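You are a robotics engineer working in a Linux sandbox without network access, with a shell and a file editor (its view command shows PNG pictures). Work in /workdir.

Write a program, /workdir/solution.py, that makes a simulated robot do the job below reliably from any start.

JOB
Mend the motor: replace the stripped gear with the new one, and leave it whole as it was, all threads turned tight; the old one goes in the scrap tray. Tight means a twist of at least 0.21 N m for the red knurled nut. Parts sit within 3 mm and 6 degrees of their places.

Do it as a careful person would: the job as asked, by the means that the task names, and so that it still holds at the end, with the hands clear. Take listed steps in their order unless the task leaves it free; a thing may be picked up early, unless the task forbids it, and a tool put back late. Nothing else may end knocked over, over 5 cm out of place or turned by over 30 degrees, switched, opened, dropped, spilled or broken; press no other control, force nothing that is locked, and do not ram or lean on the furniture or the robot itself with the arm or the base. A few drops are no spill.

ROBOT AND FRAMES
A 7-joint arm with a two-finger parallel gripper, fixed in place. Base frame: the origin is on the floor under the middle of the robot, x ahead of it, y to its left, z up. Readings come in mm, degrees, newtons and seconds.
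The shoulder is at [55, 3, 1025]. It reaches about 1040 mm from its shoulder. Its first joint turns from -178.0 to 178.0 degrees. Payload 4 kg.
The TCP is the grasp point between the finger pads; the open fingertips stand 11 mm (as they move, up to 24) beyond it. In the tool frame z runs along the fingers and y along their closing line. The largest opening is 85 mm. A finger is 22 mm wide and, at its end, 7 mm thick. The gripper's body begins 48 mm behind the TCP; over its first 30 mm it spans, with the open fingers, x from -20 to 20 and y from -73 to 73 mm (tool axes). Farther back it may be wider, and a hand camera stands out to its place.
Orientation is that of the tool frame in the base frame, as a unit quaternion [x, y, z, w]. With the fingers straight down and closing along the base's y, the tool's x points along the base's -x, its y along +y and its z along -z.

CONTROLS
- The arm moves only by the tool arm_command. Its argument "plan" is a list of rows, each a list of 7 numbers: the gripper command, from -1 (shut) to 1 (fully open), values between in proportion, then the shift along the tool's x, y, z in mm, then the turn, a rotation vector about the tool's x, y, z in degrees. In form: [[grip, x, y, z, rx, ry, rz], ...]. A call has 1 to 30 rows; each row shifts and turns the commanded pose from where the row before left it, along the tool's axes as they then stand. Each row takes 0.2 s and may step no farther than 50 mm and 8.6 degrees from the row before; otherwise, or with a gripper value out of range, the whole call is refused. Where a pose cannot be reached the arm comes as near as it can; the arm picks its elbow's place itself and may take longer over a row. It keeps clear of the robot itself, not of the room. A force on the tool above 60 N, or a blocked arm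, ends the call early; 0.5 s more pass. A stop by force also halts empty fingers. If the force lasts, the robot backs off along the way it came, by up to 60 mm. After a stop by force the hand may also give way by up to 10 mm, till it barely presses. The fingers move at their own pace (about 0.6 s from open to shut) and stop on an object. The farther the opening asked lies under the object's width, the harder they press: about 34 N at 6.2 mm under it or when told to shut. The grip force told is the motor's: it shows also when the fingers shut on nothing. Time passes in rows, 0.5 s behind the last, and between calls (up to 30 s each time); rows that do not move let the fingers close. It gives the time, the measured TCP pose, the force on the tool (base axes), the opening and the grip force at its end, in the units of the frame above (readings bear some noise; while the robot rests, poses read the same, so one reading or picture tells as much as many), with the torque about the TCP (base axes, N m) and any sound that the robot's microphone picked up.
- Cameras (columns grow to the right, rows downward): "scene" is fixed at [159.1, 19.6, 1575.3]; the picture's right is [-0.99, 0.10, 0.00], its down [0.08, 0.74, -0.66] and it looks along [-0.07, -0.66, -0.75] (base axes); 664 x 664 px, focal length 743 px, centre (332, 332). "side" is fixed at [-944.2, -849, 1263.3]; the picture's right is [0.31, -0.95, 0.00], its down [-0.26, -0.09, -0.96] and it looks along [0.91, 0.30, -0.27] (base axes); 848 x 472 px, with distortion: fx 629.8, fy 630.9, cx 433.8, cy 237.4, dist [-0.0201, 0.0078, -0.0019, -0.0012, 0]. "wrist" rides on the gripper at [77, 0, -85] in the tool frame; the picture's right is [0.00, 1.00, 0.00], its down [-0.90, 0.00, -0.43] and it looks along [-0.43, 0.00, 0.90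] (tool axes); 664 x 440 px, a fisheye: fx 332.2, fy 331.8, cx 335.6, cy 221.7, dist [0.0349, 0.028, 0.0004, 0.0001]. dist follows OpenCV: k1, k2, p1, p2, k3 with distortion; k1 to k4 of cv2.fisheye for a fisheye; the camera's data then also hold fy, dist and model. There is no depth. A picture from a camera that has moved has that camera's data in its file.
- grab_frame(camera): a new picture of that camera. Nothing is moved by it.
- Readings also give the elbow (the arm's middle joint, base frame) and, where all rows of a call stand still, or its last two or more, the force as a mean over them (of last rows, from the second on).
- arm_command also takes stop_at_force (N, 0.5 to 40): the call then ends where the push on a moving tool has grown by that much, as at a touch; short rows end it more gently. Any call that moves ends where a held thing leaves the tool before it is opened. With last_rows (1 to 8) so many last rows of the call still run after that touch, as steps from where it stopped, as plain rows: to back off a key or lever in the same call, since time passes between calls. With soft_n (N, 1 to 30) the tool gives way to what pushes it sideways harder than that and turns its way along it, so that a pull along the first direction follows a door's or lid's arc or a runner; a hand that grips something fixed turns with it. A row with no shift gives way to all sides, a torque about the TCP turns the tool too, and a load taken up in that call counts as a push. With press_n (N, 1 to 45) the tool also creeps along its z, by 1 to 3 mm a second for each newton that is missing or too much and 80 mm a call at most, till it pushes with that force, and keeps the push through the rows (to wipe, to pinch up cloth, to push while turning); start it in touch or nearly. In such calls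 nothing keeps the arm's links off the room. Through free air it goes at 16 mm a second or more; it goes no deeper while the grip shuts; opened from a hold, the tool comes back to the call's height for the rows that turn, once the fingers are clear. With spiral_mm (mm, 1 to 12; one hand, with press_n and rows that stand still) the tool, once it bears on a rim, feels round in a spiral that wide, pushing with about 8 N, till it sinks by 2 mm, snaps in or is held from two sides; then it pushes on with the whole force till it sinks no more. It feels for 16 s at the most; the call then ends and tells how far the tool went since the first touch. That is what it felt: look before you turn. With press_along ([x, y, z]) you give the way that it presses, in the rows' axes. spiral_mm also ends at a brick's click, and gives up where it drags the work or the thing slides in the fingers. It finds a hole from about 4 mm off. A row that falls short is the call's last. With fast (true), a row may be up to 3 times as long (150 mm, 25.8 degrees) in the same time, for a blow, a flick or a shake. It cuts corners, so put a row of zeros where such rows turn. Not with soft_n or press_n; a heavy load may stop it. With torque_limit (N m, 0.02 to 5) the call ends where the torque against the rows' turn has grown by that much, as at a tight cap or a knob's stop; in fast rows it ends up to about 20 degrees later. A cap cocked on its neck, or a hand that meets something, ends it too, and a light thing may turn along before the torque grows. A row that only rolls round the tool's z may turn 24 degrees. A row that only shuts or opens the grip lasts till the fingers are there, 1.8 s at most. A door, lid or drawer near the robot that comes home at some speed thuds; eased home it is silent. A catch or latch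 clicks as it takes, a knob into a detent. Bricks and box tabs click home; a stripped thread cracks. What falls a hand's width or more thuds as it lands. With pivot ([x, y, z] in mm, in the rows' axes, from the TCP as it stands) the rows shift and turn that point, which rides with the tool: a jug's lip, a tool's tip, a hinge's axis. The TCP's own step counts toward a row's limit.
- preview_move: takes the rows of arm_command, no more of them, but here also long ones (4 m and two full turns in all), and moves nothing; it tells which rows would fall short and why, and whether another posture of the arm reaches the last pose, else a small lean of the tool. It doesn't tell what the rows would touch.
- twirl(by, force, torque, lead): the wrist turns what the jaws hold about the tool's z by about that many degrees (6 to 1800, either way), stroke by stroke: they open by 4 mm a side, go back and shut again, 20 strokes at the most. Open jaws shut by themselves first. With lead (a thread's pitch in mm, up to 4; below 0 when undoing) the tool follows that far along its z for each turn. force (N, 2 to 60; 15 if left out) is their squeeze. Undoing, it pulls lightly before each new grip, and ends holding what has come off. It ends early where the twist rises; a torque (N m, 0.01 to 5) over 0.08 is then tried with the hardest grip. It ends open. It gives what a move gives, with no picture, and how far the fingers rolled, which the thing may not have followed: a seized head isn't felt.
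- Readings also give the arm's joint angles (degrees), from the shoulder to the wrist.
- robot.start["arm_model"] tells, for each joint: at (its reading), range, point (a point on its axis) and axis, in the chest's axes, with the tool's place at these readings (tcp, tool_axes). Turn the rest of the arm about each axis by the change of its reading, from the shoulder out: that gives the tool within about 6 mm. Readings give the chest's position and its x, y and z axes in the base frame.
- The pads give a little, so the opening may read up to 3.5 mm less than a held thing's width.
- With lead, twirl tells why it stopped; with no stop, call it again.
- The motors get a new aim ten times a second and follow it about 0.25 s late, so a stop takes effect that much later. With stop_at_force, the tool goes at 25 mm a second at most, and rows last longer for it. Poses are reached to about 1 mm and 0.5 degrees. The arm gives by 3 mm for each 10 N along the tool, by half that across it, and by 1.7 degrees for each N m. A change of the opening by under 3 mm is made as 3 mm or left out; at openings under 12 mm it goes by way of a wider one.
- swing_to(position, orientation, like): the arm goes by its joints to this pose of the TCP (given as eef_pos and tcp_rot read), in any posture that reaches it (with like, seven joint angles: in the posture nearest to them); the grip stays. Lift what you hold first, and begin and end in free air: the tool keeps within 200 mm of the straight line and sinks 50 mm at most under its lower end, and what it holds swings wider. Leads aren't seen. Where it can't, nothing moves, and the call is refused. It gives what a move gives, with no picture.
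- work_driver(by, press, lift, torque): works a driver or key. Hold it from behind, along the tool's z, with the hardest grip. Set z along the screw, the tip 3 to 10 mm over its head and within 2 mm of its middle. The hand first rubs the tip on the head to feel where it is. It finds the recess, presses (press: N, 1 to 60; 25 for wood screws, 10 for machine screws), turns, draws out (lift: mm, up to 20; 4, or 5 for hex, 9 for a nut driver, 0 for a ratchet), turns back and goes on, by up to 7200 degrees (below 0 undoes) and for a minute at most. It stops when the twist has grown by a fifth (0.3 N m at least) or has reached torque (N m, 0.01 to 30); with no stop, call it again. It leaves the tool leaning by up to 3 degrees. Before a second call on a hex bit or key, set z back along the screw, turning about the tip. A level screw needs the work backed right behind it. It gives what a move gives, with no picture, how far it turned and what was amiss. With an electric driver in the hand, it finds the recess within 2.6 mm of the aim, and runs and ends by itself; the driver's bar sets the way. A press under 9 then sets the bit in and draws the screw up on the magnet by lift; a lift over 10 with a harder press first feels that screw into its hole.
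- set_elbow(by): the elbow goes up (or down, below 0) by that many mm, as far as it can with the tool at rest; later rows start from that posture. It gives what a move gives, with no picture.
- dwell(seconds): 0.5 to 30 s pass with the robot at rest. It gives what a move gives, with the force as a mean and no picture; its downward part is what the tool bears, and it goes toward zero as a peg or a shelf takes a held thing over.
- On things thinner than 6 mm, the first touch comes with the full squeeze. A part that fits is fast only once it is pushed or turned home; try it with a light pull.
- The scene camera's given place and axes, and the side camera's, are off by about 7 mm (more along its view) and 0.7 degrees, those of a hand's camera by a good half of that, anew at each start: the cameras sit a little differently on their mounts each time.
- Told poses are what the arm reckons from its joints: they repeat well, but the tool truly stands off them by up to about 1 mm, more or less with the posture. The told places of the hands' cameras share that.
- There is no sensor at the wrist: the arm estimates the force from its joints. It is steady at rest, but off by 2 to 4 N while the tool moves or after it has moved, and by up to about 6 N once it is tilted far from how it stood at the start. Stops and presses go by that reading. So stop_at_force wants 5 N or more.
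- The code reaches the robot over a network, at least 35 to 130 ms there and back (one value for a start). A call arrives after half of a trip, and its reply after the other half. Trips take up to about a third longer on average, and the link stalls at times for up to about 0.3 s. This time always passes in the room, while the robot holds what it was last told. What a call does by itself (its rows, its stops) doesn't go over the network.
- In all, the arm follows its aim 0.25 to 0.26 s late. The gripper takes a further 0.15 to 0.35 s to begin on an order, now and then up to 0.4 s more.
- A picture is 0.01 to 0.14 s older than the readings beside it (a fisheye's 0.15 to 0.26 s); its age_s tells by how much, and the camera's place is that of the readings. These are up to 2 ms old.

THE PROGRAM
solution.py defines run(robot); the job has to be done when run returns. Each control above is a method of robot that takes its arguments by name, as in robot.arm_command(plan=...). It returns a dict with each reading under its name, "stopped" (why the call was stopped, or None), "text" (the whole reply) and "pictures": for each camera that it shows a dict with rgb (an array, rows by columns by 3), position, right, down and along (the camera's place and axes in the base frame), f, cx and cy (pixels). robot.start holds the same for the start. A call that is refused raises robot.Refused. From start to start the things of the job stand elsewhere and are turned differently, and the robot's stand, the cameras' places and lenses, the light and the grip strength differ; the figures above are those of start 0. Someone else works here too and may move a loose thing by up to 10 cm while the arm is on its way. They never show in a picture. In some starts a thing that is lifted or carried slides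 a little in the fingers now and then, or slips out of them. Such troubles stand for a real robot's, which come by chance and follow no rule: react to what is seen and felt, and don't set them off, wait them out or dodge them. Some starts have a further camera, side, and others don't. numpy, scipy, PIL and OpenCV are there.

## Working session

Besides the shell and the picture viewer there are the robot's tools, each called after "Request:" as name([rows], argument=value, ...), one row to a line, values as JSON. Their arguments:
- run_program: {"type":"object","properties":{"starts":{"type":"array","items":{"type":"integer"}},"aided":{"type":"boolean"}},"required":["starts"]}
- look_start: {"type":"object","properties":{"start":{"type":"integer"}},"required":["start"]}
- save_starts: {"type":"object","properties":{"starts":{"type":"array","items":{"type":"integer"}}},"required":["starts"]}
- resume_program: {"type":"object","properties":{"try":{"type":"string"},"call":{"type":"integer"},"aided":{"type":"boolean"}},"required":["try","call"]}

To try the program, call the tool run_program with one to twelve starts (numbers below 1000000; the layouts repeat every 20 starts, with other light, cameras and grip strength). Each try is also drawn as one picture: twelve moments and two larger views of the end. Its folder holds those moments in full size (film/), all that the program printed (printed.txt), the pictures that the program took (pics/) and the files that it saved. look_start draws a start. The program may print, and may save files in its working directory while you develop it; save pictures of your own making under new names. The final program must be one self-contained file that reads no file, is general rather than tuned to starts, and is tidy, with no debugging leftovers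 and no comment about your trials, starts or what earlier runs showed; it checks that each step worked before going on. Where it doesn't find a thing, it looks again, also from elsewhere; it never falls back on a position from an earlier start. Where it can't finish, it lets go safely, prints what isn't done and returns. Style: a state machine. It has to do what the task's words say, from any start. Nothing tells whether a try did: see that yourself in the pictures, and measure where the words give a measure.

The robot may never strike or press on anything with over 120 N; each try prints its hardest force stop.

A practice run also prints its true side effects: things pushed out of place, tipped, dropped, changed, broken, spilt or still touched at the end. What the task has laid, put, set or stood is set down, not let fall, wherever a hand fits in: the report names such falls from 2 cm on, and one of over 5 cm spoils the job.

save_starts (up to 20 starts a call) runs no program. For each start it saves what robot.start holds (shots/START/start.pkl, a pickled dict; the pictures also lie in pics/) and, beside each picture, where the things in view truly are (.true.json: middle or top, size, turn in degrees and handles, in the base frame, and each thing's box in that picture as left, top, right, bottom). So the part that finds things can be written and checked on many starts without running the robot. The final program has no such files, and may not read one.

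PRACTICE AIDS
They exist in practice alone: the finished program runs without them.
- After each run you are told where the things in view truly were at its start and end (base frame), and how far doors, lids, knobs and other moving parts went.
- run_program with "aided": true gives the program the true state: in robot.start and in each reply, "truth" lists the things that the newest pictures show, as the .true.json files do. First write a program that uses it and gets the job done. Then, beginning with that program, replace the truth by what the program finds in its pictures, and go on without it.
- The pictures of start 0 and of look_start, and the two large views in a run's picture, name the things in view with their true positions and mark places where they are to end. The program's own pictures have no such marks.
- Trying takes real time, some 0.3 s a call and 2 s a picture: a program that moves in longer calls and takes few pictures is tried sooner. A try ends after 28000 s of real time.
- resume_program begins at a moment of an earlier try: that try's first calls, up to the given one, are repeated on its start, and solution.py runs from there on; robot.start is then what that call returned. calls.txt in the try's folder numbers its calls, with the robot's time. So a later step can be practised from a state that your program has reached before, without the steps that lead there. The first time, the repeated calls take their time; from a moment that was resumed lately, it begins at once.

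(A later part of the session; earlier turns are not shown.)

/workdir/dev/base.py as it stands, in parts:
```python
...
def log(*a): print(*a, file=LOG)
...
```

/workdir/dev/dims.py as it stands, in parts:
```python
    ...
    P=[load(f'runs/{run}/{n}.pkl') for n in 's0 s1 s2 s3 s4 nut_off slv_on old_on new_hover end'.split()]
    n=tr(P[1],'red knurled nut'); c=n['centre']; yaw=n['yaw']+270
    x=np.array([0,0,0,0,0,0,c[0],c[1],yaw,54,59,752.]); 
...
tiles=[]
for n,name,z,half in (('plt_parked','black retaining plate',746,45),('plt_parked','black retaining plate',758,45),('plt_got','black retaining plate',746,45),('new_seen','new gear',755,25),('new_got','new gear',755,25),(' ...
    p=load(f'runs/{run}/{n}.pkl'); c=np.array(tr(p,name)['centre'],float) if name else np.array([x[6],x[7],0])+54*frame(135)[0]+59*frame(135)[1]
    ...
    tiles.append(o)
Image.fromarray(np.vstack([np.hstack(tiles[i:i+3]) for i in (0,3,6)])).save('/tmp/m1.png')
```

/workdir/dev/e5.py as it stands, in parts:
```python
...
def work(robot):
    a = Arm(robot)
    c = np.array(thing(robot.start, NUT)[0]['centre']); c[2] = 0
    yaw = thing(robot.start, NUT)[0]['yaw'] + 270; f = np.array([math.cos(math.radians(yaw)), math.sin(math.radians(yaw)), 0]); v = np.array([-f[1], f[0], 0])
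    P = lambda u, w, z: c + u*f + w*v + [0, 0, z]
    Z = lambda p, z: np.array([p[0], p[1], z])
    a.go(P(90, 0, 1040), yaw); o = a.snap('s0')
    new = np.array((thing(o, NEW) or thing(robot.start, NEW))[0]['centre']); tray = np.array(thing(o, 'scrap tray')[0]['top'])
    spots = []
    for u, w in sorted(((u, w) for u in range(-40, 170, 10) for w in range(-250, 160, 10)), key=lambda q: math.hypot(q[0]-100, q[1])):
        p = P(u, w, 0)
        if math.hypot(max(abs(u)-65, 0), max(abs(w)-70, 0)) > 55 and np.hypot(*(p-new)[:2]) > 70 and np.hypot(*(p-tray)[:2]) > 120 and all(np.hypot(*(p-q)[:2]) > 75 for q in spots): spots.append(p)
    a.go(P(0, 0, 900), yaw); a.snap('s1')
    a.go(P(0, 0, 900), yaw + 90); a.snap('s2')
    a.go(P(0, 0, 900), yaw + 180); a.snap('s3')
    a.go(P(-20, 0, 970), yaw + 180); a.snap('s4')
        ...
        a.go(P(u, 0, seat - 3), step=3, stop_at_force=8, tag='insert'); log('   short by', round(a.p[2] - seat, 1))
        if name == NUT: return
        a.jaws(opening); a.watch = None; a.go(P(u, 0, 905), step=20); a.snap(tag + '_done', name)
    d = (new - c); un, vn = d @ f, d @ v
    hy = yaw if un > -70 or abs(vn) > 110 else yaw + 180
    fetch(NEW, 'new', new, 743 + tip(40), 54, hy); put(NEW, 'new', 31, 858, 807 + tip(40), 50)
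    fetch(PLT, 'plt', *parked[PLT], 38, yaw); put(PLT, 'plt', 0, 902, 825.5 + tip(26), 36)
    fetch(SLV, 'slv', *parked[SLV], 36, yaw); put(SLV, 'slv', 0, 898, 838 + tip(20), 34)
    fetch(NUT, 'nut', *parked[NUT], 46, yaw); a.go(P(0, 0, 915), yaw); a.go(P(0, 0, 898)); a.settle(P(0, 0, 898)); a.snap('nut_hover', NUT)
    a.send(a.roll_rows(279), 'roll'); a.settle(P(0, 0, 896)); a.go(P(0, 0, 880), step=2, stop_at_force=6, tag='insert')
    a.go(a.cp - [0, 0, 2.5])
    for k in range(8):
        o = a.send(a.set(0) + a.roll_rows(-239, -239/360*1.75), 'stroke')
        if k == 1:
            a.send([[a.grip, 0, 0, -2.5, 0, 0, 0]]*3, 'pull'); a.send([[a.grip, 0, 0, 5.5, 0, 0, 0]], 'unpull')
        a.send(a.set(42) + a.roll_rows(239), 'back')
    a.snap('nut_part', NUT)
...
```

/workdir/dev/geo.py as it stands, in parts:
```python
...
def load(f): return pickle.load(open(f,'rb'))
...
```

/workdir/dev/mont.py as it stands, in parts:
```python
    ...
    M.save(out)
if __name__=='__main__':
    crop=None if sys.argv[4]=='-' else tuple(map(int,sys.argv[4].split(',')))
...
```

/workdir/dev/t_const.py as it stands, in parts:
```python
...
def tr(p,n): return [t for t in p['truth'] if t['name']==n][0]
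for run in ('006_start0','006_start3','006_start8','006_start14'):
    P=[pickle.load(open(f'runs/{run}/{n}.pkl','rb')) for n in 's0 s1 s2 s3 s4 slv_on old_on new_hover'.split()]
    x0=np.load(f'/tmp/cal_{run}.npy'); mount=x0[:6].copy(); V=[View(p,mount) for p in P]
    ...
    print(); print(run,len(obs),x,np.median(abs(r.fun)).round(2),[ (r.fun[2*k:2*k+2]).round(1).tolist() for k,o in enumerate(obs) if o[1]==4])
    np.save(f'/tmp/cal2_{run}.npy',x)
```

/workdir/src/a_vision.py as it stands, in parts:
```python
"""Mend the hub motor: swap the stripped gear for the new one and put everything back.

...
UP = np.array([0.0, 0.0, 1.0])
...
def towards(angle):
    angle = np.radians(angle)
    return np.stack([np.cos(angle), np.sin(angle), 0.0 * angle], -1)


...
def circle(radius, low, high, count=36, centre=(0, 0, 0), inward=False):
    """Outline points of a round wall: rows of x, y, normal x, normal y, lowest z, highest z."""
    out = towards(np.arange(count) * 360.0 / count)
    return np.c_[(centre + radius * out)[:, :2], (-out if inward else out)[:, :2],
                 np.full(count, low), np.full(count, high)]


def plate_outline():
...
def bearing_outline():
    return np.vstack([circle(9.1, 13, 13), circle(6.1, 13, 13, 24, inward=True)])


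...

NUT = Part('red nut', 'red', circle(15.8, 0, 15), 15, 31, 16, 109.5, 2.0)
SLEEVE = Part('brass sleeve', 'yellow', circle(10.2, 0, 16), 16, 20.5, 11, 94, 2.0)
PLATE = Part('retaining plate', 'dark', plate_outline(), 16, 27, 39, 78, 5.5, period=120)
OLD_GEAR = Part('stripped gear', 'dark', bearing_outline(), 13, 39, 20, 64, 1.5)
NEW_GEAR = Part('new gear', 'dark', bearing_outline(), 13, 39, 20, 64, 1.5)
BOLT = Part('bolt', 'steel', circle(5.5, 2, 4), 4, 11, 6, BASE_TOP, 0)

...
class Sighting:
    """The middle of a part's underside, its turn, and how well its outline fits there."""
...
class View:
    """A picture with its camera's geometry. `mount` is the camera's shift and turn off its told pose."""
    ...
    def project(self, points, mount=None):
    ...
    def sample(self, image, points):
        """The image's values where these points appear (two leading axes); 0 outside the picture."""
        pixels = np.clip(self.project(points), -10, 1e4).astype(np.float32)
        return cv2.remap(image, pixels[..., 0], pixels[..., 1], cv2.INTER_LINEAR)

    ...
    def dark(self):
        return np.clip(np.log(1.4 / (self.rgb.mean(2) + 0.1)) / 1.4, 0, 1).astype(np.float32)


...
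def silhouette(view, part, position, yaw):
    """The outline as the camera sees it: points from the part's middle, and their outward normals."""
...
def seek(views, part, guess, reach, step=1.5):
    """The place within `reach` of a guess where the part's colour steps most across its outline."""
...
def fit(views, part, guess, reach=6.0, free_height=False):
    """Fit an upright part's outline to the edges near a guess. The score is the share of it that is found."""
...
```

```bash
cd /workdir; cat > dev/t_vis.py <<'E'
import sys; sys.path.insert(0,'src')
from a_vision import *
import pickle, a_vision; a_vision.SOFT=float(sys.argv[1])
from PIL import Image
np.set_printoptions(suppress=True,precision=2,linewidth=200)
def tr(p,n): return [t for t in p['truth'] if t['name']==n][0]
NAMES={NUT:'red knurled nut',SLEEVE:'brass axle sleeve',PLATE:'black retaining plate',NEW_GEAR:'new gear',OLD_GEAR:'stripped gear'}
def truth(p,part):
    t=tr(p,NAMES[part]); c=np.array(t['centre'],float)-UP*part.height/2; yaw=0
    if part is PLATE: yaw=t['yaw']+270; c-=7.9*towards(yaw+180)*-1*-1*-1*-1 if False else 0; c+=7.9*towards(t['yaw']+90)
    return Sighting(c,yaw)
def tile(v,part,s,chan=False):
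    pts,n=silhouette(v,part,s.position,s.yaw); uv=v.project(s.position+pts); c=uv.mean(0); h=max(np.ptp(uv,axis=0))*0.62; k=250/h/2
    M=np.array([[k,0,125-k*c[0]],[0,k,125-k*c[1]]])
    im=v.lens['rgb'] if not chan else np.dstack([np.clip(getattr(v,part.colour)*255,0,255).astype(np.uint8)]*3)
    o=cv2.warpAffine(im,M,(250,250),flags=cv2.INTER_CUBIC)
    for q in uv: cv2.circle(o,tuple(int(z) for z in np.round(M@[*q,1])),1,(0,255,0),-1)
    cv2.putText(o,'%.2f'%s.score,(2,14),0,.5,(255,0,255),1); return o
if __name__=='__main__':
  run=sys.argv[2]; x=np.load(f'/tmp/cal2_{run}.npy'); rows=[[],[]]
  for n,part in (('s1',NUT),('s2',NUT),('nut_seen',NUT),('nut_got',NUT),('nut_hover',NUT),('slv_seen',SLEEVE),('slv_got',SLEEVE),('slv_hover',SLEEVE),('slv_done',SLEEVE),('plt_seen',PLATE),('plt_got',PLATE),('plt_hover',PLATE),('plt_done',PLATE),('new_seen',NEW_GEAR),('new_got',NEW_GEAR),('new_hover',NEW_GEAR),('new_done',NEW_GEAR),('old_off',OLD_GEAR)):
    p=pickle.load(open(f'runs/{run}/{n}.pkl','rb')); v=View(p,x[:6]); t=truth(p,part)
    s=fit([v],part,t); s3=fit([v],part,s,2,True)
    print(n,s.position-t.position,round(s.yaw-t.yaw,1),round(s.score,2),round(float(seek([v],part,t,6).score),2),'| free z',s3.position-t.position,round(s3.score,2))
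    rows[0].append(tile(v,part,s)); rows[1].append(tile(v,part,s,True))
  Image.fromarray(np.vstack([np.hstack(r[i:i+6]) for i in (0,6,12) for r in rows])).save('/tmp/m1.png')
E
python dev/t_const.py 0.5 >/dev/null; python dev/t_vis.py 0.5 006_start14
```

```text
s1 [ 1.08 -0.28  0.  ] 0.0 0.72 0.5 | free z [ 3.11 -2.21 -3.37] 0.86
s2 [1.66 0.23 0.  ] 0.0 0.69 0.55 | free z [ 2.88  1.47 -2.51] 0.97
nut_seen [ 1.31 -0.95  0.  ] -0.0 0.67 0.55 | free z [ 3.4  -3.07 -4.15] 0.94
nut_got [ 0.43 -0.44  0.  ] 0.0 0.47 0.42 | free z [ 4.07 -3.94 -4.62] 0.94
nut_hover [ 0.85 -0.05  0.  ] 0.0 0.36 0.41 | free z [ 4.81 -4.01 -5.06] 0.97
slv_seen [ 1.55 -0.52  0.  ] -0.0 1.0 0.37 | free z [ 1.79 -0.76 -0.57] 1.0
slv_got [0.87 0.08 0.  ] -0.0 0.94 0.33 | free z [ 1.53 -0.55 -1.17] 0.94
slv_hover [ 1.02 -0.42  0.  ] 0.0 1.0 0.35 | free z [ 1.68 -1.06 -1.1 ] 1.0
slv_done [1.01 0.51 0.  ] -0.0 0.78 0.22 | free z [ 1.17  0.33 -0.51] 0.75
plt_seen [0.49 0.2  0.  ] 0.0 0.82 0.38 | free z [ 0.94 -0.24 -1.42] 0.84
plt_got [0.91 0.5  0.  ] -0.0 0.43 0.19 | free z [ 1.41 -0.17 -1.43] 0.44
plt_hover [1.5  0.52 0.  ] 0.1 0.31 0.28 | free z [ 2.06 -0.34 -1.65] 0.38
plt_done [0.2  0.57 0.  ] 0.0 0.53 0.39 | free z [ 0.3   0.45 -0.35] 0.52
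new_seen [ 1.29 -0.15  0.  ] -0.0 1.0 0.59 | free z [ 1.96 -0.84 -1.76] 0.98
new_got [0.23 0.63 0.  ] -0.0 1.0 0.56 | free z [ 1.1  -0.22 -1.46] 1.0
new_hover [ 0.86 -0.29  0.  ] -0.0 1.0 0.54 | free z [ 0.98 -0.41 -0.19] 1.0
new_done [1.42 0.32 0.  ] -0.0 0.98 0.6 | free z [ 2.68 -0.89 -3.65] 0.95
old_off [ 1.4 -0.4  0. ] -0.0 1.0 0.46 | free z [ 1.51 -0.51 -0.18] 1.0
```

View /tmp/m1.png

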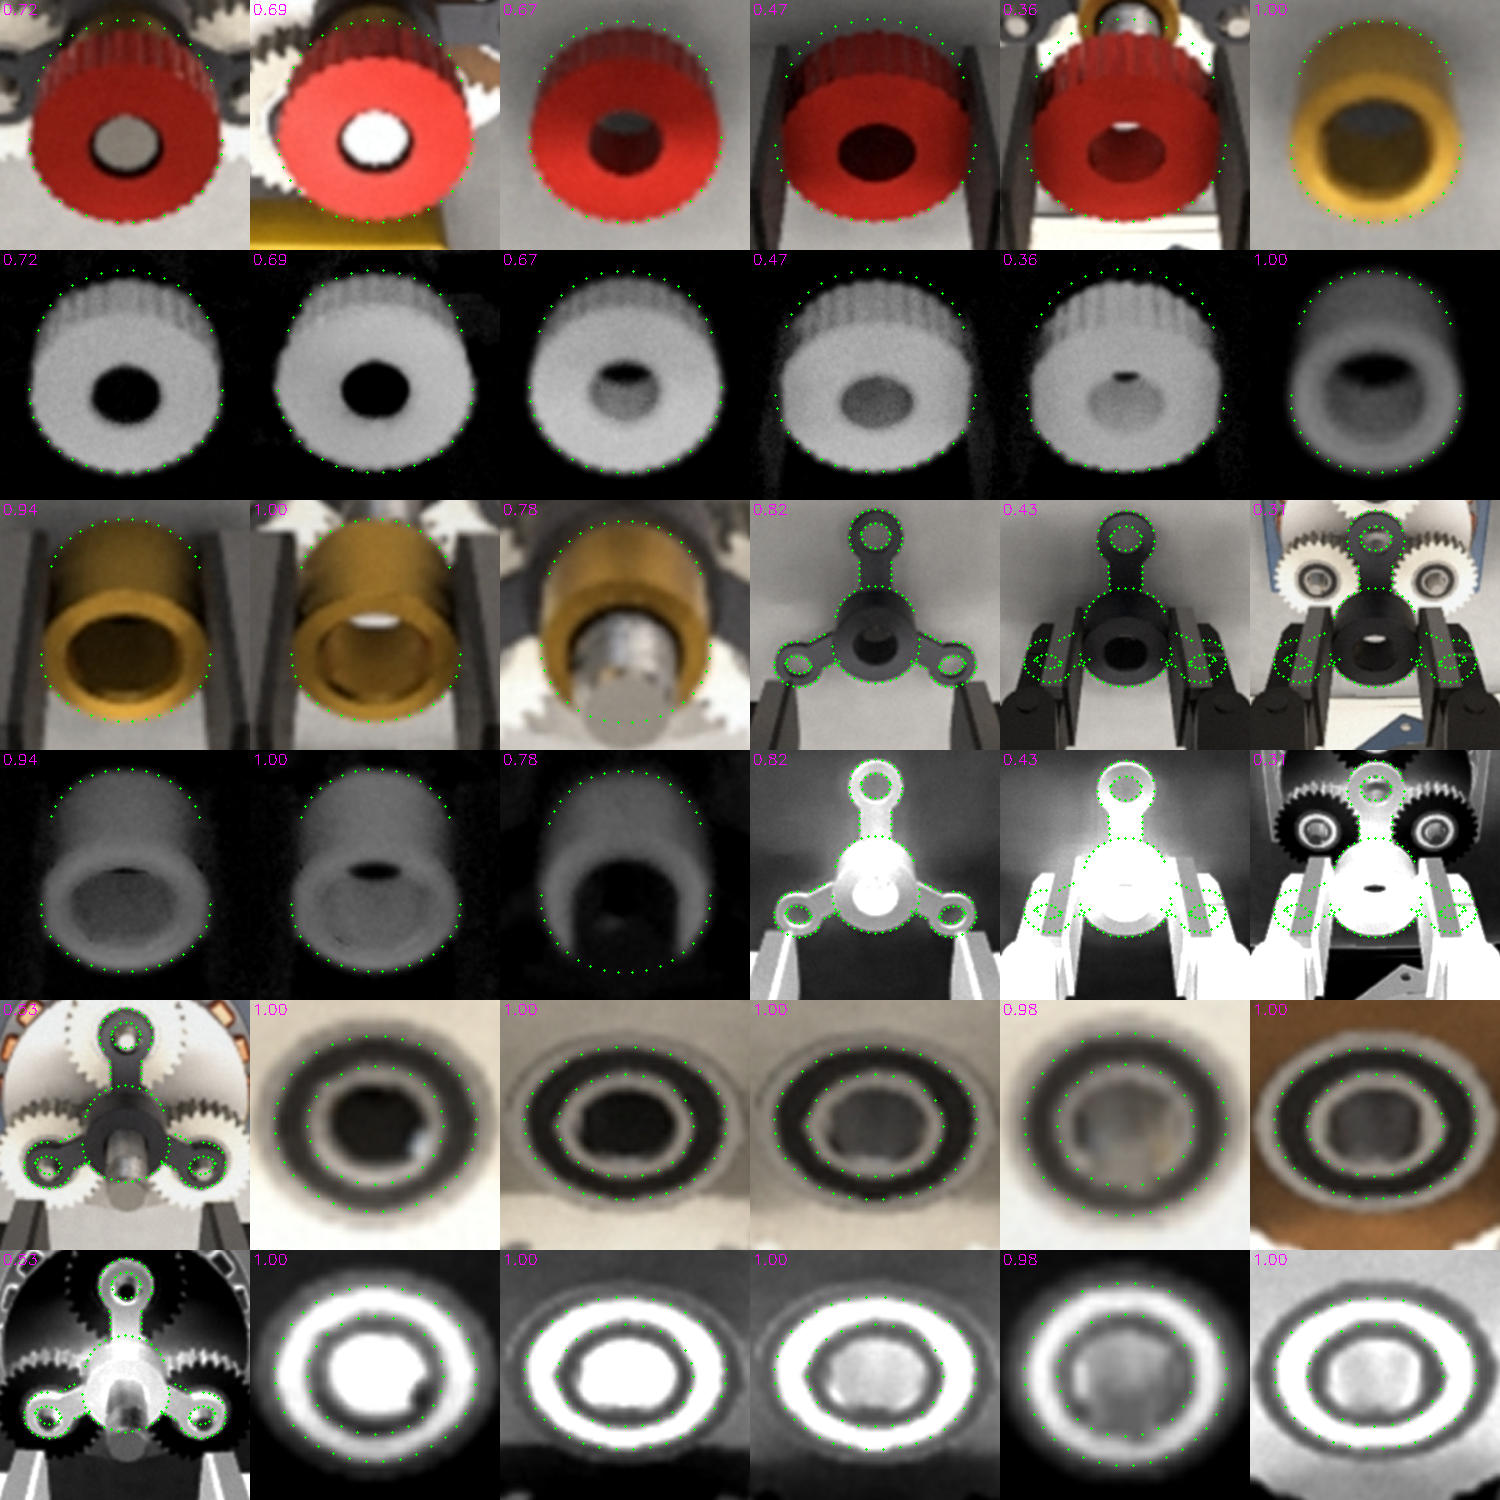

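```bash
cd /workdir; sed -i 's|return np.clip(np.log(1.4 / (self.rgb.mean(2) + 0.1)) / 1.4, 0, 1).astype(np.float32)|return (-0.7 * np.log(self.rgb.mean(2) + 0.25)).astype(np.float32)|; s/circle(15.8, 0, 15)/circle(15.3, 0, 15)/; s/circle(9.1, 13, 13), circle(6.1/circle(9.0, 13, 13), circle(6.0/' src/a_vision.py; python dev/t_const.py 0.5; cat > /tmp/d.py <<'E'
import sys; sys.path.insert(0,'dev'); sys.argv=['',0.5]
from t_vis import *
D={}
for run in ('006_start3','006_start8','006_start14','006_start0'):
    x=np.load(f'/tmp/cal2_{run}.npy')
    for part,names in ((NUT,'nut_parked nut_seen nut_got'),(SLEEVE,'slv_parked slv_seen slv_got'),(NEW_GEAR,'new_seen new_got'),(PLATE,'plt_parked plt_seen plt_got')):
        for n in names.split():
            try: p=pickle.load(open(f'runs/{run}/{n}.pkl','rb')); t=truth(p,part)
            except Exception: continue
            if abs(t.position[2]-742)>1: continue
            t.position[2]=742; D.setdefault(part,[]).append((View(p,x[:6]),t))
for part,opts in ((NUT,[circle(r,a,b) for r in (15.1,15.3,15.5) for a,b in ((0,15),(0,14.5),(0.7,14.5),(1,14))]),(SLEEVE,[circle(r,0,b) for r in (9.9,10.1,10.3) for b in (15.5,16)]),(NEW_GEAR,[bearing_outline()]),(PLATE,[plate_outline()])):
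    for o in opts:
        q=replace(part,outline=o); S=[(fit([v],q,t),fit([v],q,t,6,True)) for v,t in D[part]]
        print(part.name,np.hypot(*o[0,:2]).round(1),o[0,4:],'score',np.mean([a.score for a,b in S]).round(2),np.mean([b.score for a,b in S]).round(2),'dz',np.array([b.position[2]-742 for a,b in S]).round(1))
E
python /tmp/d.py
```

```text
0.92 0.72 0.47 0.50 0.75|0.83 0.83 0.28 0.25 0.81|0.89 0.47 0.86 0.61 0.94|0.61 0.75 0.78 0.64 0.69|0.67 0.83 0.72 0.86 0.94|0.64 0.69 0.33 0.31 0.61 0.67 0.17 0.31 0.72 0.64 0.25 0.28 
006_start0 26 [  -1.69   -4.75    0.55   -0.38    0.02   -0.04  178.43 -573.97  135.     52.28   57.41  754.81  866.5 ] 0.18 [[-0.2, -0.4], [-0.2, 0.5], [-0.7, -0.5], [0.3, 0.2], [-0.0, -0.2]]
0.69 0.83 0.56 0.50 0.67|0.78 0.78 0.22 0.19 0.81|0.61 0.61 0.61 0.50 0.92|0.50 0.61 0.75 0.75 0.94|0.83 0.58 0.83 0.69 0.89|0.58 0.64 0.31 0.31 0.61 0.72 0.28 0.28 0.67 0.69 0.33 0.33 
006_start3 23 [   1.3     1.86   -6.98    0.54   -0.07   -0.29  284.86 -538.43  135.34   52.65   57.75  753.63  866.5 ] 0.15 [[-0.1, -0.1], [-0.5, 1.0], [-0.3, -0.3], [0.3, -0.1], [-0.1, 0.1]]
0.72 0.81 0.50 0.53 0.78|0.83 0.86 0.22 0.28 1.00|0.81 0.58 0.72 0.53 0.94|0.47 0.53 0.83 0.86 0.97|0.75 0.67 0.94 0.78 0.94|0.58 0.75 0.36 0.39 0.61 0.64 0.17 0.25 0.67 0.78 0.28 0.33 
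006_start8 22 [   1.95    0.03    6.63    0.09   -0.16    0.07  632.34 -228.48  180.     52.96   58.03  753.03  866.5 ] 0.14 [[0.2, 0.2], [0.1, 0.6], [0.7, -0.4], [-0.3, -0.1], [-0.2, -0.3]]
0.92 0.78 0.44 0.47 0.69|0.83 0.83 0.28 0.22 0.78|0.92 0.58 0.89 0.58 0.97|0.81 0.78 1.00 0.97 0.97|0.89 0.86 0.92 1.00 0.94|0.78 0.89 0.25 0.28 0.78 0.81 0.19 0.28 0.89 1.00 0.22 0.25 
006_start14 25 [  -0.98   -2.25    3.91   -0.28   -0.17   -0.16  427.41 -538.18  134.87   52.76   57.98  753.13  866.5 ] 0.18 [[-0.2, 0.2], [0.7, 0.4], [-0.2, -0.1], [-0.1, -0.3], [-0.0, -0.2]]
red nut 15.1 [ 0. 15.] score 0.94 0.96 dz [ 0.8  0.8 -1.1  1.1  1.4 -1.  -0.   0.1 -1.4 -0.   0.3 -1.5]
red nut 15.1 [ 0.  14.5] score 0.93 0.97 dz [ 1.9  1.8 -0.1  2.2  2.4  0.1  1.   1.1 -0.4  1.1  1.3 -0.4]
red nut 15.1 [ 0.7 14.5] score 0.92 0.98 dz [2.5 2.6 0.6 2.9 3.  0.8 1.7 1.9 0.3 2.  2.1 0.4]
red nut 15.1 [ 1. 14.] score 0.78 0.98 dz [4.  3.9 2.1 4.2 4.4 2.1 3.  3.3 1.6 3.4 3.5 1.8]
red nut 15.3 [ 0. 15.] score 0.91 0.96 dz [-0.8 -0.9 -2.2 -0.4 -0.1 -1.9 -1.6 -1.5 -2.4 -1.6 -1.3 -2.5]
red nut 15.3 [ 0.  14.5] score 0.97 0.97 dz [ 0.2  0.2 -1.2  0.6  0.9 -0.9 -0.6 -0.4 -1.4 -0.4 -0.2 -1.4]
red nut 15.3 [ 0.7 14.5] score 0.98 0.98 dz [ 0.8  0.9 -0.5  1.3  1.5 -0.2  0.1  0.3 -0.7  0.5  0.6 -0.6]
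red nut 15.3 [ 1. 14.] score 0.97 0.98 dz [2.1 2.3 0.9 2.7 2.8 1.  1.4 1.7 0.7 1.8 1.9 0.8]
red nut 15.5 [ 0. 15.] score 0.76 0.96 dz [-2.5 -2.6 -3.3 -1.9 -1.7 -2.9 -3.1 -3.1 -3.4 -3.2 -2.9 -3.5]
red nut 15.5 [ 0.  14.5] score 0.89 0.97 dz [-1.6 -1.5 -2.4 -1.  -0.7 -1.9 -2.2 -2.1 -2.4 -2.  -1.8 -2.4]
red nut 15.5 [ 0.7 14.5] score 0.97 0.98 dz [-0.9 -0.9 -1.6 -0.   0.  -1.1 -1.5 -1.2 -1.7 -1.2 -1.  -1.5]
red nut 15.5 [ 1. 14.] score 0.98 0.98 dz [ 0.4  0.6 -0.2  1.1  1.2  0.1 -0.2  0.1 -0.3  0.2  0.3 -0.2]
brass sleeve 9.9 [ 0.  15.5] score 0.98 0.98 dz [3.9 3.8 1.8 3.7 3.9 1.7 2.9 3.2 1.4 2.  2.4 1.4]
brass sleeve 9.9 [ 0. 16.] score 0.98 0.98 dz [2.8 2.5 0.4 2.3 2.6 0.6 1.6 2.1 0.2 0.6 0.9 0.1]
brass sleeve 10.1 [ 0.  15.5] score 0.98 0.98 dz [ 1.5  1.4  0.3  1.3  1.8  0.5  0.7  1.   0.1 -0.2  0.2  0.1]
brass sleeve 10.1 [ 0. 16.] score 0.98 0.98 dz [ 0.2  0.1 -1.1  0.2  0.5 -0.8 -0.4 -0.3 -1.2 -1.7 -1.2 -1.3]
brass sleeve 10.3 [ 0.  15.5] score 0.98 0.98 dz [-0.8 -1.  -1.5 -0.7 -0.5 -0.9 -1.4 -1.2 -1.4 -2.4 -2.  -1.3]
brass sleeve 10.3 [ 0. 16.] score 0.97 0.98 dz [-2.2 -2.3 -2.7 -2.  -1.7 -2.1 -2.7 -2.5 -2.6 -3.9 -3.4 -2.6]
new gear 9.0 [13. 13.] score 0.98 0.96 dz [ 0.  -0.4 -0.2 -0.  -1.6 -1.2 -1.6 -0.9]
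retaining plate 13.5 [ 0. 16.] score 0.66 0.75 dz [-2.  -2.  -1.8 -1.4 -1.7 -1.5 -2.4 -2.2 -2.3 -2.3 -2.3 -1.8]
```

```bash
cd /workdir; sed -i 's/circle(15.3, 0, 15)/circle(15.45, 0.9, 14.1)/; s/circle(10.2, 0, 16)/circle(10.1, 0.2, 15.7)/; s/circle(5.5, 2, 4), 4/circle(5.4, 4, 4), 4/' src/a_vision.py; python dev/t_const.py 0.5; cat > /tmp/d.py <<'E'
import sys; sys.path.insert(0,'dev'); sys.argv=['',0.5]
from t_vis import *
D=[]
for run in ('006_start3','006_start8','006_start14','006_start0'):
    x=np.load(f'/tmp/cal2_{run}.npy')
    for n in 'plt_parked plt_seen'.split():
        try: p=pickle.load(open(f'runs/{run}/{n}.pkl','rb')); t=truth(p,PLATE)
        except Exception: continue
        t.position[2]=742; D.append((View(p,x[:6]),t))
def po(pc,hub,eye,hole,w,th):
    rows = [circle(hub, 0, 16)]
    for angle in (0, 120, 240):
        arm, side = towards(angle), towards(angle + 90)
        e = circle(eye, 0, th, 24, pc * arm)
        rows += [e[e[:, 2:4] @ arm[:2] > -0.7], circle(hole, 0, th, 16, pc * arm, inward=True)]
        rows += [[[*(r * arm + w * s * side)[:2], *(s * side)[:2], 0, th]] for r in (17, 19, 21, 23) for s in (-1, 1)]
    return np.vstack(rows)
def cost(q):
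    part=replace(PLATE,outline=po(*q)); out=[]
    for v,t in D:
        s=fit([v],part,t,3); pts,n=silhouette(v,part,s.position,s.yaw)
        a,b=(v.sample(v.dark,(s.position+pts+g*n)[None]) for g in (-.4,.4)); out.append((a-b).mean())
    return np.mean(out)
q=np.array([31,13.5,8.2,4.6,5,3.5]); best=cost(q)
for st in (.4,.2,.2,.1):
    for i in range(6):
        for d in (st,-st):
            while True:
                r=q.copy(); r[i]+=d; c=cost(r)
                if c>best: q,best=r,c
                else: break
    print(q,best)
E
python /tmp/d.py
```

```text
1.00 0.94 0.58 0.56 0.83|0.97 1.00 0.31 0.19 0.97|1.00 0.56 1.00 0.86 0.94|0.97 1.00 1.00 0.97 0.94|0.97 0.92 1.00 0.97 0.89|0.94 1.00 0.42 0.44 0.97 1.00 0.17 0.31 1.00 1.00 0.28 0.25 
006_start0 26 [  -1.67   -4.91    0.81   -0.36    0.02   -0.05  178.45 -574.01  134.98   52.38   57.44  753.47  866.5 ] 0.15 [[-0.3, -0.4], [-0.4, 0.6], [-0.9, -0.4], [0.3, 0.1], [-0.0, -0.1]]
0.89 0.97 0.56 0.56 0.81|0.94 0.97 0.28 0.25 0.97|0.92 0.86 0.94 0.86 0.92|0.86 0.97 1.00 1.00 1.00|0.89 0.89 1.00 0.89 0.94|0.92 0.94 0.31 0.28 1.00 1.00 0.31 0.33 1.00 1.00 0.39 0.39 
006_start3 27 [   1.37    1.7    -6.59    0.55   -0.08   -0.23  284.84 -538.43  135.22   52.69   57.74  752.44  866.5 ] 0.19 [[-0.0, -0.3], [-0.5, 0.8], [-0.4, -0.3], [0.1, -0.1], [-0.1, 0.2]]
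0.92 0.97 0.47 0.53 0.81|0.97 1.00 0.19 0.25 1.00|1.00 0.89 1.00 0.69 0.86|0.97 0.97 1.00 1.00 0.97|0.86 1.00 1.00 1.00 0.86|0.97 1.00 0.36 0.42 1.00 1.00 0.25 0.28 1.00 1.00 0.28 0.31 
006_start8 27 [   2.06   -0.15    6.93    0.08   -0.18    0.18  632.35 -228.51  179.86   53.     58.05  751.81  866.5 ] 0.14 [[0.2, 0.1], [0.0, 0.7], [0.6, -0.4], [-0.2, -0.1], [-0.2, -0.2]]
0.69 0.86 0.47 0.47 0.67|0.97 0.94 0.25 0.25 0.89|1.00 0.86 1.00 0.67 0.94|0.94 0.92 1.00 1.00 0.97|0.92 0.89 1.00 1.00 0.89|1.00 1.00 0.44 0.44 1.00 1.00 0.31 0.19 1.00 1.00 0.17 0.22 
006_start14 27 [  -1.05   -2.39    4.19   -0.26   -0.16   -0.18  427.42 -538.2   134.89   52.84   58.    751.91  866.5 ] 0.16 [[-0.1, 0.0], [0.8, 0.2], [-0.4, 0.0], [-0.1, -0.3], [-0.1, -0.1]]
[30.6 13.1  8.2  5.   4.6  3.1] 0.19017538
[30.8 12.9  8.2  4.8  4.8  2.5] 0.19979405
[30.8 12.9  8.2  4.8  4.8  2.5] 0.19979405
[30.8 13.   8.2  4.8  4.9  2.6] 0.200334
```

```bash
cd /workdir; cat > src/a_vision.py <<'E'
"""Mend the hub motor: swap the stripped gear for the new one and put everything back.

Lengths are in mm, angles in degrees. A heading is the direction in which the wrist camera
stands from the fingers. Heights on the motor are counted from the bench mat.
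"""
import itertools
import math
from dataclasses import dataclass, replace
from enum import Enum, auto
from functools import cached_property

import cv2
import numpy as np
from scipy.optimize import least_squares
from scipy.spatial.transform import Rotation

UP = np.array([0.0, 0.0, 1.0])

BENCH_HEIGHTS = range(670, 821, 15)     # where a bench top is looked for
BOLT_PLACES = ((53, 58), (53, -58), (-53, 58), (-53, -58))
BODY_RADIUS, BODY_TOP = 56.0, 77.0
PIN_CIRCLE, PIN_TOP = 31.0, 84.5
AXLE_RADIUS, AXLE_TOP = 6.0, 123.0
THREAD_PITCH = 1.75
TRAY_FLOOR = 4.0


def wrap(angle, period=360.0):
    return (angle + period / 2) % period - period / 2


def towards(angle):
    angle = np.radians(angle)
    return np.stack([np.cos(angle), np.sin(angle), 0.0 * angle], -1)


def bearing(vector):
    return math.degrees(math.atan2(vector[1], vector[0]))


def spin(angle):
    return np.array([towards(angle), towards(angle + 90), UP]).T


def at_height(point, z):
    return np.array([point[0], point[1], z], float)


def apart(a, b):
    return np.linalg.norm((np.asarray(a) - b)[..., :2], axis=-1)


def grid(centre, half, step):
    """Points of a level square round `centre`; rows run along y, columns along x."""
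    offsets = np.arange(-round(half / step), round(half / step) + 1) * step
    x, y = np.meshgrid(offsets, offsets)
    return centre + np.dstack([x, y, 0 * x])


# ---------------------------------------------------------------- the things and their outlines
# An outline is a set of points on upright walls: rows of x, y, normal x, normal y, lowest z, highest z.

def circle(radius, low, high, count=36, centre=(0, 0, 0), inward=False):
    out = towards(np.arange(count) * 360.0 / count)
    return np.c_[(centre + radius * out)[:, :2], (-out if inward else out)[:, :2],
                 np.full(count, low), np.full(count, high)]


def rectangle(half_x, half_y, low, high):
    along = np.linspace(-0.85, 0.85, 12)
    return np.array([row for s in (-1, 1) for k in along for row in
                     ([s * half_x, k * half_y, s, 0, low, high], [k * half_x, s * half_y, 0, s, low, high])])


def plate_outline(arms):
    hub = circle(13.0, 0, 16)
    rows = [hub[np.max([hub[:, 2:4] @ towards(angle)[:2] for angle in arms], 0) < 0.9]]
    for angle in arms:
        arm, side = towards(angle), towards(angle + 90)
        eye = circle(8.2, 0, 2.6, 24, PIN_CIRCLE * arm)
        rows += [eye[eye[:, 2:4] @ arm[:2] > -0.7], circle(4.8, 0, 2.6, 12, PIN_CIRCLE * arm, inward=True)]
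        rows += [[[*(r * arm + 4.9 * s * side)[:2], *(s * side)[:2], 0, 2.6]] for r in (16, 19, 22) for s in (-1, 1)]
    return np.vstack(rows)


@dataclass(frozen=True, eq=False)
class Thing:
    name: str
    colour: str             # the View channel that is high inside the outline
    outline: np.ndarray
    blob: tuple             # radii of a disc of that colour and of a ring round it that lacks it
    height: float
    radius: float           # of its footprint
    period: float = 0.0     # its symmetry, where its turn matters
    good_fit: float = 0.7
    width: float = 0.0      # between the fingers
    seat: float = 0.0       # height of its underside on the motor
    tip_gap: float = 1.5    # of the fingertips above its underside


NUT = Thing('red nut', 'red', circle(15.45, 0.9, 14.1), (13, 23, 29), 15, 16, width=31, seat=109.5, tip_gap=2)
SLEEVE = Thing('brass sleeve', 'yellow', circle(10.1, 0.2, 15.7), (9, 17, 23), 16, 11,
               good_fit=0.6, width=20, seat=94, tip_gap=2)
PLATE = Thing('retaining plate', 'dark', plate_outline((0, 120, 240)), (11, 20, 26), 16, 39,
              period=120, good_fit=0.5, width=26.5, seat=78, tip_gap=5.5)
HELD_PLATE = replace(PLATE, outline=plate_outline((0,)), good_fit=0.45)
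OLD_GEAR = Thing('stripped gear', 'brown', circle(11.0, 13, 13, inward=True), (17, 26, 32), 13, 20,
                 good_fit=0.6, width=38, seat=64)
NEW_GEAR = Thing('new gear', 'dark', np.vstack([circle(9.0, 13, 13), circle(6.0, 13, 13, 24, inward=True)]),
                 (9, 12, 17), 13, 20, width=39, seat=64)
TRAY = Thing('scrap tray', 'yellow', rectangle(45, 55, 0, 28), (40, 72, 82), 28, 72, period=180, good_fit=0.45)
BASE = Thing('base plate', 'blue', rectangle(65, 70, 0, 6), (), 6, 96, period=180)
BOLT = Thing('bolt', 'steel', circle(5.4, 10, 10), (), 10, 6, good_fit=0.75)


@dataclass
class Sighting:
    """The middle of a thing's underside, its turn, and how well its outline fits there."""
    position: np.ndarray
    yaw: float = 0.0
    score: float = 0.0


# ---------------------------------------------------------------- pictures

class View:
    """A picture with its camera's geometry. `mount` is the camera's shift and turn off its told pose.

    Colours are scaled so that the grey bench mat is 1, 1, 1.
    """

    def __init__(self, picture, mount):
        self.lens, self.mount = picture, mount
        rgb = np.asarray(picture['rgb'], np.float32) + 1
        top, low = rgb.max(2), rgb.min(2)
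        grey = (top - low < 0.22 * top) & (top > 0.5 * np.percentile(top, 85))
        self.rgb = rgb / np.median(rgb[grey] if grey.any() else rgb.reshape(-1, 3), axis=0)

    def pose(self, mount=None):
        mount = self.mount if mount is None else mount
        axes = np.array([self.lens['right'], self.lens['down'], self.lens['along']], float).T
        return (self.lens['position'] + axes @ mount[:3],
                axes @ Rotation.from_rotvec(mount[3:], degrees=True).as_matrix())

    @property
    def eye(self):
        return self.pose()[0]

    def project(self, points, mount=None):
        eye, axes = self.pose(mount)
        x, y, z = np.moveaxis((np.asarray(points, float) - eye) @ axes, -1, 0)
        if self.lens.get('model') == 'fisheye':
            r = np.hypot(x, y) + 1e-9
            angle = np.arctan2(r, z)
            scale = angle * np.polyval([*self.lens['dist'][3::-1], 1.0], angle ** 2) / r
        else:
            scale = 1 / np.maximum(z, 1e-3)
        return np.stack([self.lens['cx'] + self.lens['f'] * x * scale,
                         self.lens['cy'] + self.lens.get('fy', self.lens['f']) * y * scale], -1)

    def slide(self, point, z):
        """The point at height z that appears where `point` does."""
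        ray = point - self.eye
        return point + ray * (z - point[2]) / ray[2]

    def sample(self, channel, points):
        """A channel's values where these points (two leading axes) appear; 0 outside the picture."""
        pixels = np.clip(self.project(points), -10, 1e4).astype(np.float32)
        return cv2.remap(getattr(self, channel), pixels[..., 0], pixels[..., 1], cv2.INTER_LINEAR)

    def _tint(self, formula):
        return 1.5 * np.maximum(formula(*np.moveaxis(self.rgb, -1, 0)), 0) / (self.rgb.max(2) + 0.5)

    @cached_property
    def red(self):
        return self._tint(lambda r, g, b: r - g - abs(g - b))

    @cached_property
    def yellow(self):
        return self._tint(lambda r, g, b: np.minimum(r, g) - b)

    @cached_property
    def brown(self):
        return self._tint(lambda r, g, b: 2 * np.minimum(r - g, 2 * (g - b)))

    @cached_property
    def blue(self):
        return self._tint(lambda r, g, b: 2 * (b - r))

    @cached_property
    def steel(self):
        return 0.25 * self.rgb.mean(2) - self.blue

    @cached_property
    def dark(self):
        return -0.7 * np.log(self.rgb.mean(2) + 0.25)

    @cached_property
    def bare(self):
        """1 where the picture shows smooth grey mat."""
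        rgb = cv2.GaussianBlur(self.rgb, (0, 0), 1.2)
        level = rgb.mean(2)
        slope = np.hypot(*np.gradient(np.log(level)))
        bare = (np.ptp(rgb, axis=2) < 0.1 * level + 0.02) & (slope < 0.035) & (level > 0.4) & (level < 1.35)
        return cv2.erode(bare.astype(np.float32), np.ones((3, 3)))


def silhouette(view, thing, position, yaw):
    """The outline as the camera sees it: points from the thing's middle, and their outward normals."""
    turn = spin(yaw)[:2, :2]
    points, normals = thing.outline[:, :2] @ turn.T, thing.outline[:, 2:4] @ turn.T
    wall_in_view = (((view.eye - position)[:2] - points) * normals).sum(1) > 0
    z = np.where(wall_in_view, thing.outline[:, 4], thing.outline[:, 5])
    return np.c_[points, z], np.c_[normals, 0 * z]


def seek(views, thing, guess, reach, step=1.5, any_turn=False):
    """The place within `reach` of a guess where the thing's colour steps most across its outline."""
    places = grid(guess.position, reach, step).reshape(-1, 1, 3)
    turns = [0.0]
    if thing.period:
        limit, turn_step = thing.period / 2 if any_turn else 10, math.degrees(1.5 * step / thing.radius)
        turns = np.linspace(-limit, limit, 2 * math.ceil(limit / turn_step) + 1)
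    best = replace(guess, score=-math.inf)
    for turn in turns:
        scores = 0
        for view in views:
            points, normals = silhouette(view, thing, guess.position, guess.yaw + turn)
            inner, outer = (view.sample(thing.colour, places + points + gap * normals) for gap in (-step, step))
            scores = scores + (inner - outer).mean(1) / len(views)
        if scores.max() > best.score:
            best = Sighting(places[scores.argmax(), 0], guess.yaw + turn, float(scores.max()))
    return best


def fit(views, thing, guess, reach=5.0, free_height=False):
    """Fit an upright thing's outline to the edges near a guess. The score is the share of it that is found."""
    found = seek(views, thing, guess, reach)
    position, yaw = found.position, found.yaw
    for span in (2.4, 1.8, 1.4, 1.4):
        offsets = np.arange(-span, span + 0.01, 0.1)
        slopes, misses, strengths = [], [], []
        for view in views:
            points, normals = silhouette(view, thing, position, yaw)
            lines = (position + points)[:, None] + offsets[:, None] * normals[:, None]
            inner, outer = (view.sample(thing.colour, lines + gap * normals[:, None]) for gap in (-0.5, 0.5))
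            steps = cv2.GaussianBlur(inner - outer, (7, 1), 1.5)
            peak = steps.argmax(1)
            rays = position + points - view.eye
            slopes.append(np.c_[normals[:, :2], free_height * (rays * normals).sum(1) / -rays[:, 2],
                                np.radians(np.cross(points, normals)[:, 2])])
            misses.append(offsets[peak])
            strengths.append(steps.max(1) * (peak > 0) * (peak < len(offsets) - 1))
        slopes, misses, strengths = np.vstack(slopes), np.concatenate(misses), np.concatenate(strengths)
        weights = trust = np.clip(strengths / max(0.5 * np.percentile(strengths, 75), 0.05) - 0.3, 0, 1)
        for _ in range(6):
            change = np.linalg.solve(slopes.T * weights @ slopes + 1e-3 * np.eye(4), slopes.T * weights @ misses)
            rest = misses - slopes @ change
            weights = trust / (1 + (rest / 0.5) ** 2)
        position, yaw = position + change[:3], yaw + change[3]
    pixel = np.linalg.norm(position - views[0].eye) / views[0].lens['f']
    return Sighting(position, yaw, float(np.mean((trust > 0.2) & (abs(rest) < max(0.6, pixel)))))


def blobs(views, thing, centre, half, step=2.0, count=6):
    """The places, level with `centre`, where a patch of the thing's colour and size stands out in all views."""
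    places = grid(centre, half, step)
    core, inner, outer = thing.blob
    r = apart(grid(np.zeros(3), outer, step), np.zeros(3))
    disc, ring = r <= core, (r >= inner) & (r <= outer)
    kernel = (disc / disc.sum() - ring / ring.sum()).astype(np.float32)
    response = np.min([cv2.filter2D(view.sample(thing.colour, places + 0.75 * thing.height * UP), -1, kernel)
                       for view in views], 0)
    peaks = (response >= cv2.dilate(response, np.ones_like(kernel, np.uint8))) & (response > 0.07)
    order = np.argsort(-response[peaks])[:count]
    return [Sighting(place, 0.0, float(score)) for place, score in zip(places[peaks][order], response[peaks][order])]


def ring_mean(view, channel, centre, radius):
    return float(view.sample(channel, centre + radius * towards(np.arange(0, 360, 15.0))[None]).mean())


def matches(view, thing, seen):
    """Whether a fitted outline is that thing; both gears have the same bearing, so their colour decides."""
    if thing is NEW_GEAR and ring_mean(view, 'brown', seen.position + thing.height * UP, 14) > 0.25:
        return False
    return seen.score >= thing.good_fit


def spot(views, thing, centre, half, free_height=False):
    """Every upright thing of this kind that stands about level with `centre`, the best fit first."""
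    step = 3.0 if thing is TRAY else 2.0
    fits = [fit(views, thing, seek(views, thing, blob, 4 * step, step, any_turn=True), 3, free_height)
            for blob in blobs(views, thing, centre, half)]
    return sorted((seen for seen in fits if matches(views[0], thing, seen)), key=lambda seen: -seen.score)


# ---------------------------------------------------------------- the motor and the bench

def spot_motor(view, centre, half, heights):
    """The foot of the motor: a red nut at the right height over a blue base plate. None if there is none."""
    best = Sighting(None, 0.0, 0.04)
    for nut in blobs([view], NUT, at_height(centre, np.mean(heights) + NUT.seat), half, 3.0, count=8):
        for z in heights:
            foot = at_height(view.slide(nut.position + 11 * UP, z + NUT.seat + 11), z)
            base = seek([view], BASE, Sighting(foot), 9, 3.0, any_turn=True)
            if base.score * nut.score > best.score:
                best = replace(base, score=base.score * nut.score)
    return None if best.position is None else best


def landmarks(base):
    """The four bolts and the nut, each with its place on a motor whose foot is sighted at `base`."""
    bolts = [(BOLT, base.position + spin(base.yaw) @ [x, y, 0]) for x, y in BOLT_PLACES]
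    return bolts + [(NUT, base.position + NUT.seat * UP)]


def calibrate(views, base, mount, known_height=False):
    """Refine the motor's pose, and in place the camera's mount, so that all views agree. None if they don't."""
    marks = []
    for view in views:
        local = base if known_height else seek([view], BASE, base, 28, 2.0)
        for index, (thing, place) in enumerate(landmarks(local)):
            seen = fit([view], thing, Sighting(place), 4 if known_height else 9)
            middle = thing.outline[0, 4:].mean() * UP
            if seen.score >= thing.good_fit:
                marks.append((view, index, middle, view.project(seen.position + middle)))

    def errors(x):
        places = landmarks(Sighting(x[6:9], x[9]))
        misses = [view.project(places[index][1] + middle, x[:6]) - pixel for view, index, middle, pixel in marks]
        return np.concatenate(misses + [x[:3] / 15, x[3:6] / 1.5, [known_height * 10 * (x[8] - base.position[2])]])

    if len(marks) < 2 * len(views):
        return None
    result = least_squares(errors, np.r_[mount, base.position, base.yaw], loss='soft_l1', f_scale=0.5)
    if np.median(abs(result.fun)) > 0.8:
        return None
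    mount[:] = result.x[:6]
    return Sighting(result.x[6:9], result.x[9], 1.0)


def spot_stripped_gear(views, foot):
    """The direction from the axle to the brown gear, or None."""
    def brownness(angle):
        top = foot + PIN_CIRCLE * towards(angle) + (OLD_GEAR.seat + OLD_GEAR.height) * UP
        return np.mean([ring_mean(view, 'brown', top, 14) - ring_mean(view, 'brown', top, 8) for view in views])

    angle = max(range(0, 360, 2), key=brownness)
    return float(angle) if brownness(angle) > 0.1 else None


class Bench:
    """A map round the motor of where the mat is bare, kept up to date from the wrist camera."""
    HALF, STEP = 450, 3.0
    FINGER_ROW = 25     # the fingers show from about this many rows under the picture's centre on

    def __init__(self, foot):
        self.foot = foot
        self.cells = grid(foot, self.HALF, self.STEP)
        self.from_axle = apart(self.cells, foot)
        self.bare = np.zeros(self.from_axle.shape, bool)

    def update(self, view, held=None):
        """Take over what a view shows of the mat. `held` is the middle of a part in the fingers."""
        pixels = view.project(self.cells)
        seen = ((pixels > 2).all(-1) & (pixels[..., 0] < view.rgb.shape[1] - 3)
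                & (pixels[..., 1] < view.lens['cy'] + self.FINGER_ROW)
                & (apart(self.cells, view.eye) < 1.3 * (view.eye[2] - self.foot[2])))
        blockers = [(self.foot + z * UP, r) for z, r in ((30, 58), (55, 58), (80, 55), (100, 25), (120, 22))]
        for centre, radius in blockers + ([] if held is None else [(held, 45)]):
            share = (centre[2] - self.foot[2]) / (view.eye[2] - self.foot[2])
            seen &= apart(self.cells + share * (view.eye - self.cells), centre) > radius
        self.bare[seen] = view.sample('bare', self.cells)[seen] > 0.5

    def _distance_to(self, mask):
        return self.STEP * cv2.distanceTransform((~mask).astype(np.uint8), cv2.DIST_L2, 5)

    def _at(self, values, points):
        index = np.clip(np.round((points - self.cells[0, 0])[..., :2] / self.STEP).astype(int), 0, len(values) - 1)
        return values[index[..., 1], index[..., 0]]

    def mat(self):
        """The bare cells that belong to the mat round the motor; small specks count as bare."""
        _, labels, stats, _ = cv2.connectedComponentsWithStats((~self.bare).astype(np.uint8))
        bare = self.bare | (stats[labels, cv2.CC_STAT_AREA] < 12)
        _, labels = cv2.connectedComponents(bare.astype(np.uint8), connectivity=4)
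        return bare & np.isin(labels, labels[bare & (self.from_axle > 75) & (self.from_axle < 115)])

    def room(self, points):
        """How far the bare mat reaches round each point."""
        return self._at(self._distance_to(~self.mat()), points)

    def clearance_gauge(self, target, radius):
        """A function that tells how near points come, sideways, to anything as high, other than the target.

        What isn't bare mat is taken to be as high as a tray, and to rise like a leaning card away from the mat.
        """
        flat = self.mat() | (apart(self.cells, target) < radius + 14) | (self.from_axle < BASE.radius + 6)
        heights = np.where(flat, 0, np.maximum(TRAY.height, 1.8 * self._distance_to(flat)))
        for reach, top in ((BASE.radius - 14, BOLT.height), (BODY_RADIUS, BODY_TOP - 15), (BODY_RADIUS - 5, BODY_TOP),
                           (PIN_CIRCLE + 4, PIN_TOP), (AXLE_RADIUS + 4, AXLE_TOP)):
            heights[self.from_axle < reach] = top
        levels = np.arange(0, 250, 10)
        distances = np.dstack([self._distance_to(heights > level) - self._distance_to(heights <= level)
                               for level in levels])

        def gauge(points):
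            layer = np.clip((points[:, 2] - self.foot[2] - 3) // 10, 0, len(levels) - 1).astype(int)
            return float(self._at(distances, points)[np.arange(len(points)), layer].min())

        return gauge
E
cat > dev/t_scene.py <<'E'
import sys; sys.path.insert(0,'src')
from a_vision import *
import pickle, json, time
np.set_printoptions(suppress=True,precision=1,linewidth=200)
for s in range(20):
    d=pickle.load(open(f'shots/{s}/start.pkl','rb'))
    t=json.load(open(f'shots/{s}/pics/000_scene.true.json')); t=t['things'] if isinstance(t,dict) else t
    n=[x for x in t if x['name']=='red knurled nut'][0]; c=np.array(n['centre'])-117*UP
    out=[]
    for cam in ('scene','wrist'):
        t0=time.time(); v=View(d['pictures'][cam],np.zeros(6)); b=spot_motor(v,np.zeros(3),900,BENCH_HEIGHTS)
        out.append((None if b is None else (b.position-c,round(wrap(b.yaw-n['yaw']-90,180)),round(b.score,2)),round(time.time()-t0,1)))
    print(s,*out)
E
python dev/t_scene.py
```

```text
0 ((array([19.,  1.,  3.]), 0, 0.18), 1.7) (None, 2.1)
1 ((array([ 6., -1.,  3.]), 0, 0.19), 1.7) ((array([  9., -10.,   3.]), 0, 0.19), 2.1)
2 ((array([ -1.3,  13.9, -12. ]), 0, 0.17), 1.6) ((array([  1. ,  -5.5, -12. ]), 0, 0.18), 2.2)
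3 ((array([12., 10.,  3.]), 0, 0.18), 1.6) ((array([ 16.5,  -3.3, -12. ]), 0, 0.11), 2.1)
4 ((array([ 9., -7.,  3.]), 0, 0.19), 1.6) ((array([-3., -1.,  3.]), 0, 0.17), 2.1)
5 ((array([  9.3,   8.9, -12. ]), 0, 0.17), 1.6) ((array([ 0., -2.,  3.]), 0, 0.22), 2.1)
6 ((array([  5.9,  -6.4, -12. ]), 0, 0.22), 1.7) ((array([-1., -6.,  3.]), 0, 0.2), 2.1)
7 ((array([-13.9, -27.5, -12. ]), 0, 0.16), 1.7) ((array([0., 3., 3.]), 0, 0.1), 2.1)
8 ((array([ 13.9,  13.3, -12. ]), 0, 0.18), 1.7) ((array([ 1., -2.,  3.]), 0, 0.12), 2.2)
9 ((array([ 3., 12.,  3.]), 0, 0.19), 1.7) ((array([ -1.4,  -3.6, -12. ]), 0, 0.17), 2.1)
10 ((array([ -0.1,  -9.7, -12. ]), 0, 0.21), 1.7) (None, 2.0)
11 ((array([  6. ,   3.8, -12. ]), 0, 0.21), 1.6) ((array([0., 3., 3.]), 0, 0.17), 2.0)
12 ((array([ 21.3,   1.9, -12. ]), 0, 0.19), 1.7) ((array([6., 1., 3.]), 0, 0.13), 2.1)
13 ((array([ 12. ,  12.9, -12. ]), 0, 0.18), 1.7) ((array([-1.,  8.,  3.]), 0, 0.18), 2.1)
14 ((array([ 36. ,  13.3, -42. ]), -90, 0.21), 1.6) ((array([ 13.9,  -1.6, -12. ]), 0, 0.13), 2.1)
15 ((array([ 6., -5.,  3.]), 0, 0.22), 1.6) ((array([3., 1., 3.]), 0, 0.19), 2.1)
16 ((array([ 5., -2.,  3.]), 0, 0.18), 1.6) ((array([  5.6,  -6.1, -12. ]), 0, 0.17), 2.1)
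17 ((array([  6.5,  -1.4, -12. ]), 0, 0.19), 1.6) ((array([  3. ,   2.2, -12. ]), 0, 0.19), 2.0)
18 ((array([ 27.9,  16.1, -12. ]), 0, 0.16), 1.6) ((array([-4.,  6.,  3.]), 0, 0.16), 2.1)
19 ((array([ 4., -4.,  3.]), 0, 0.19), 1.6) ((array([  5.6,  -1.4, -12. ]), 0, 0.13), 2.1)
```

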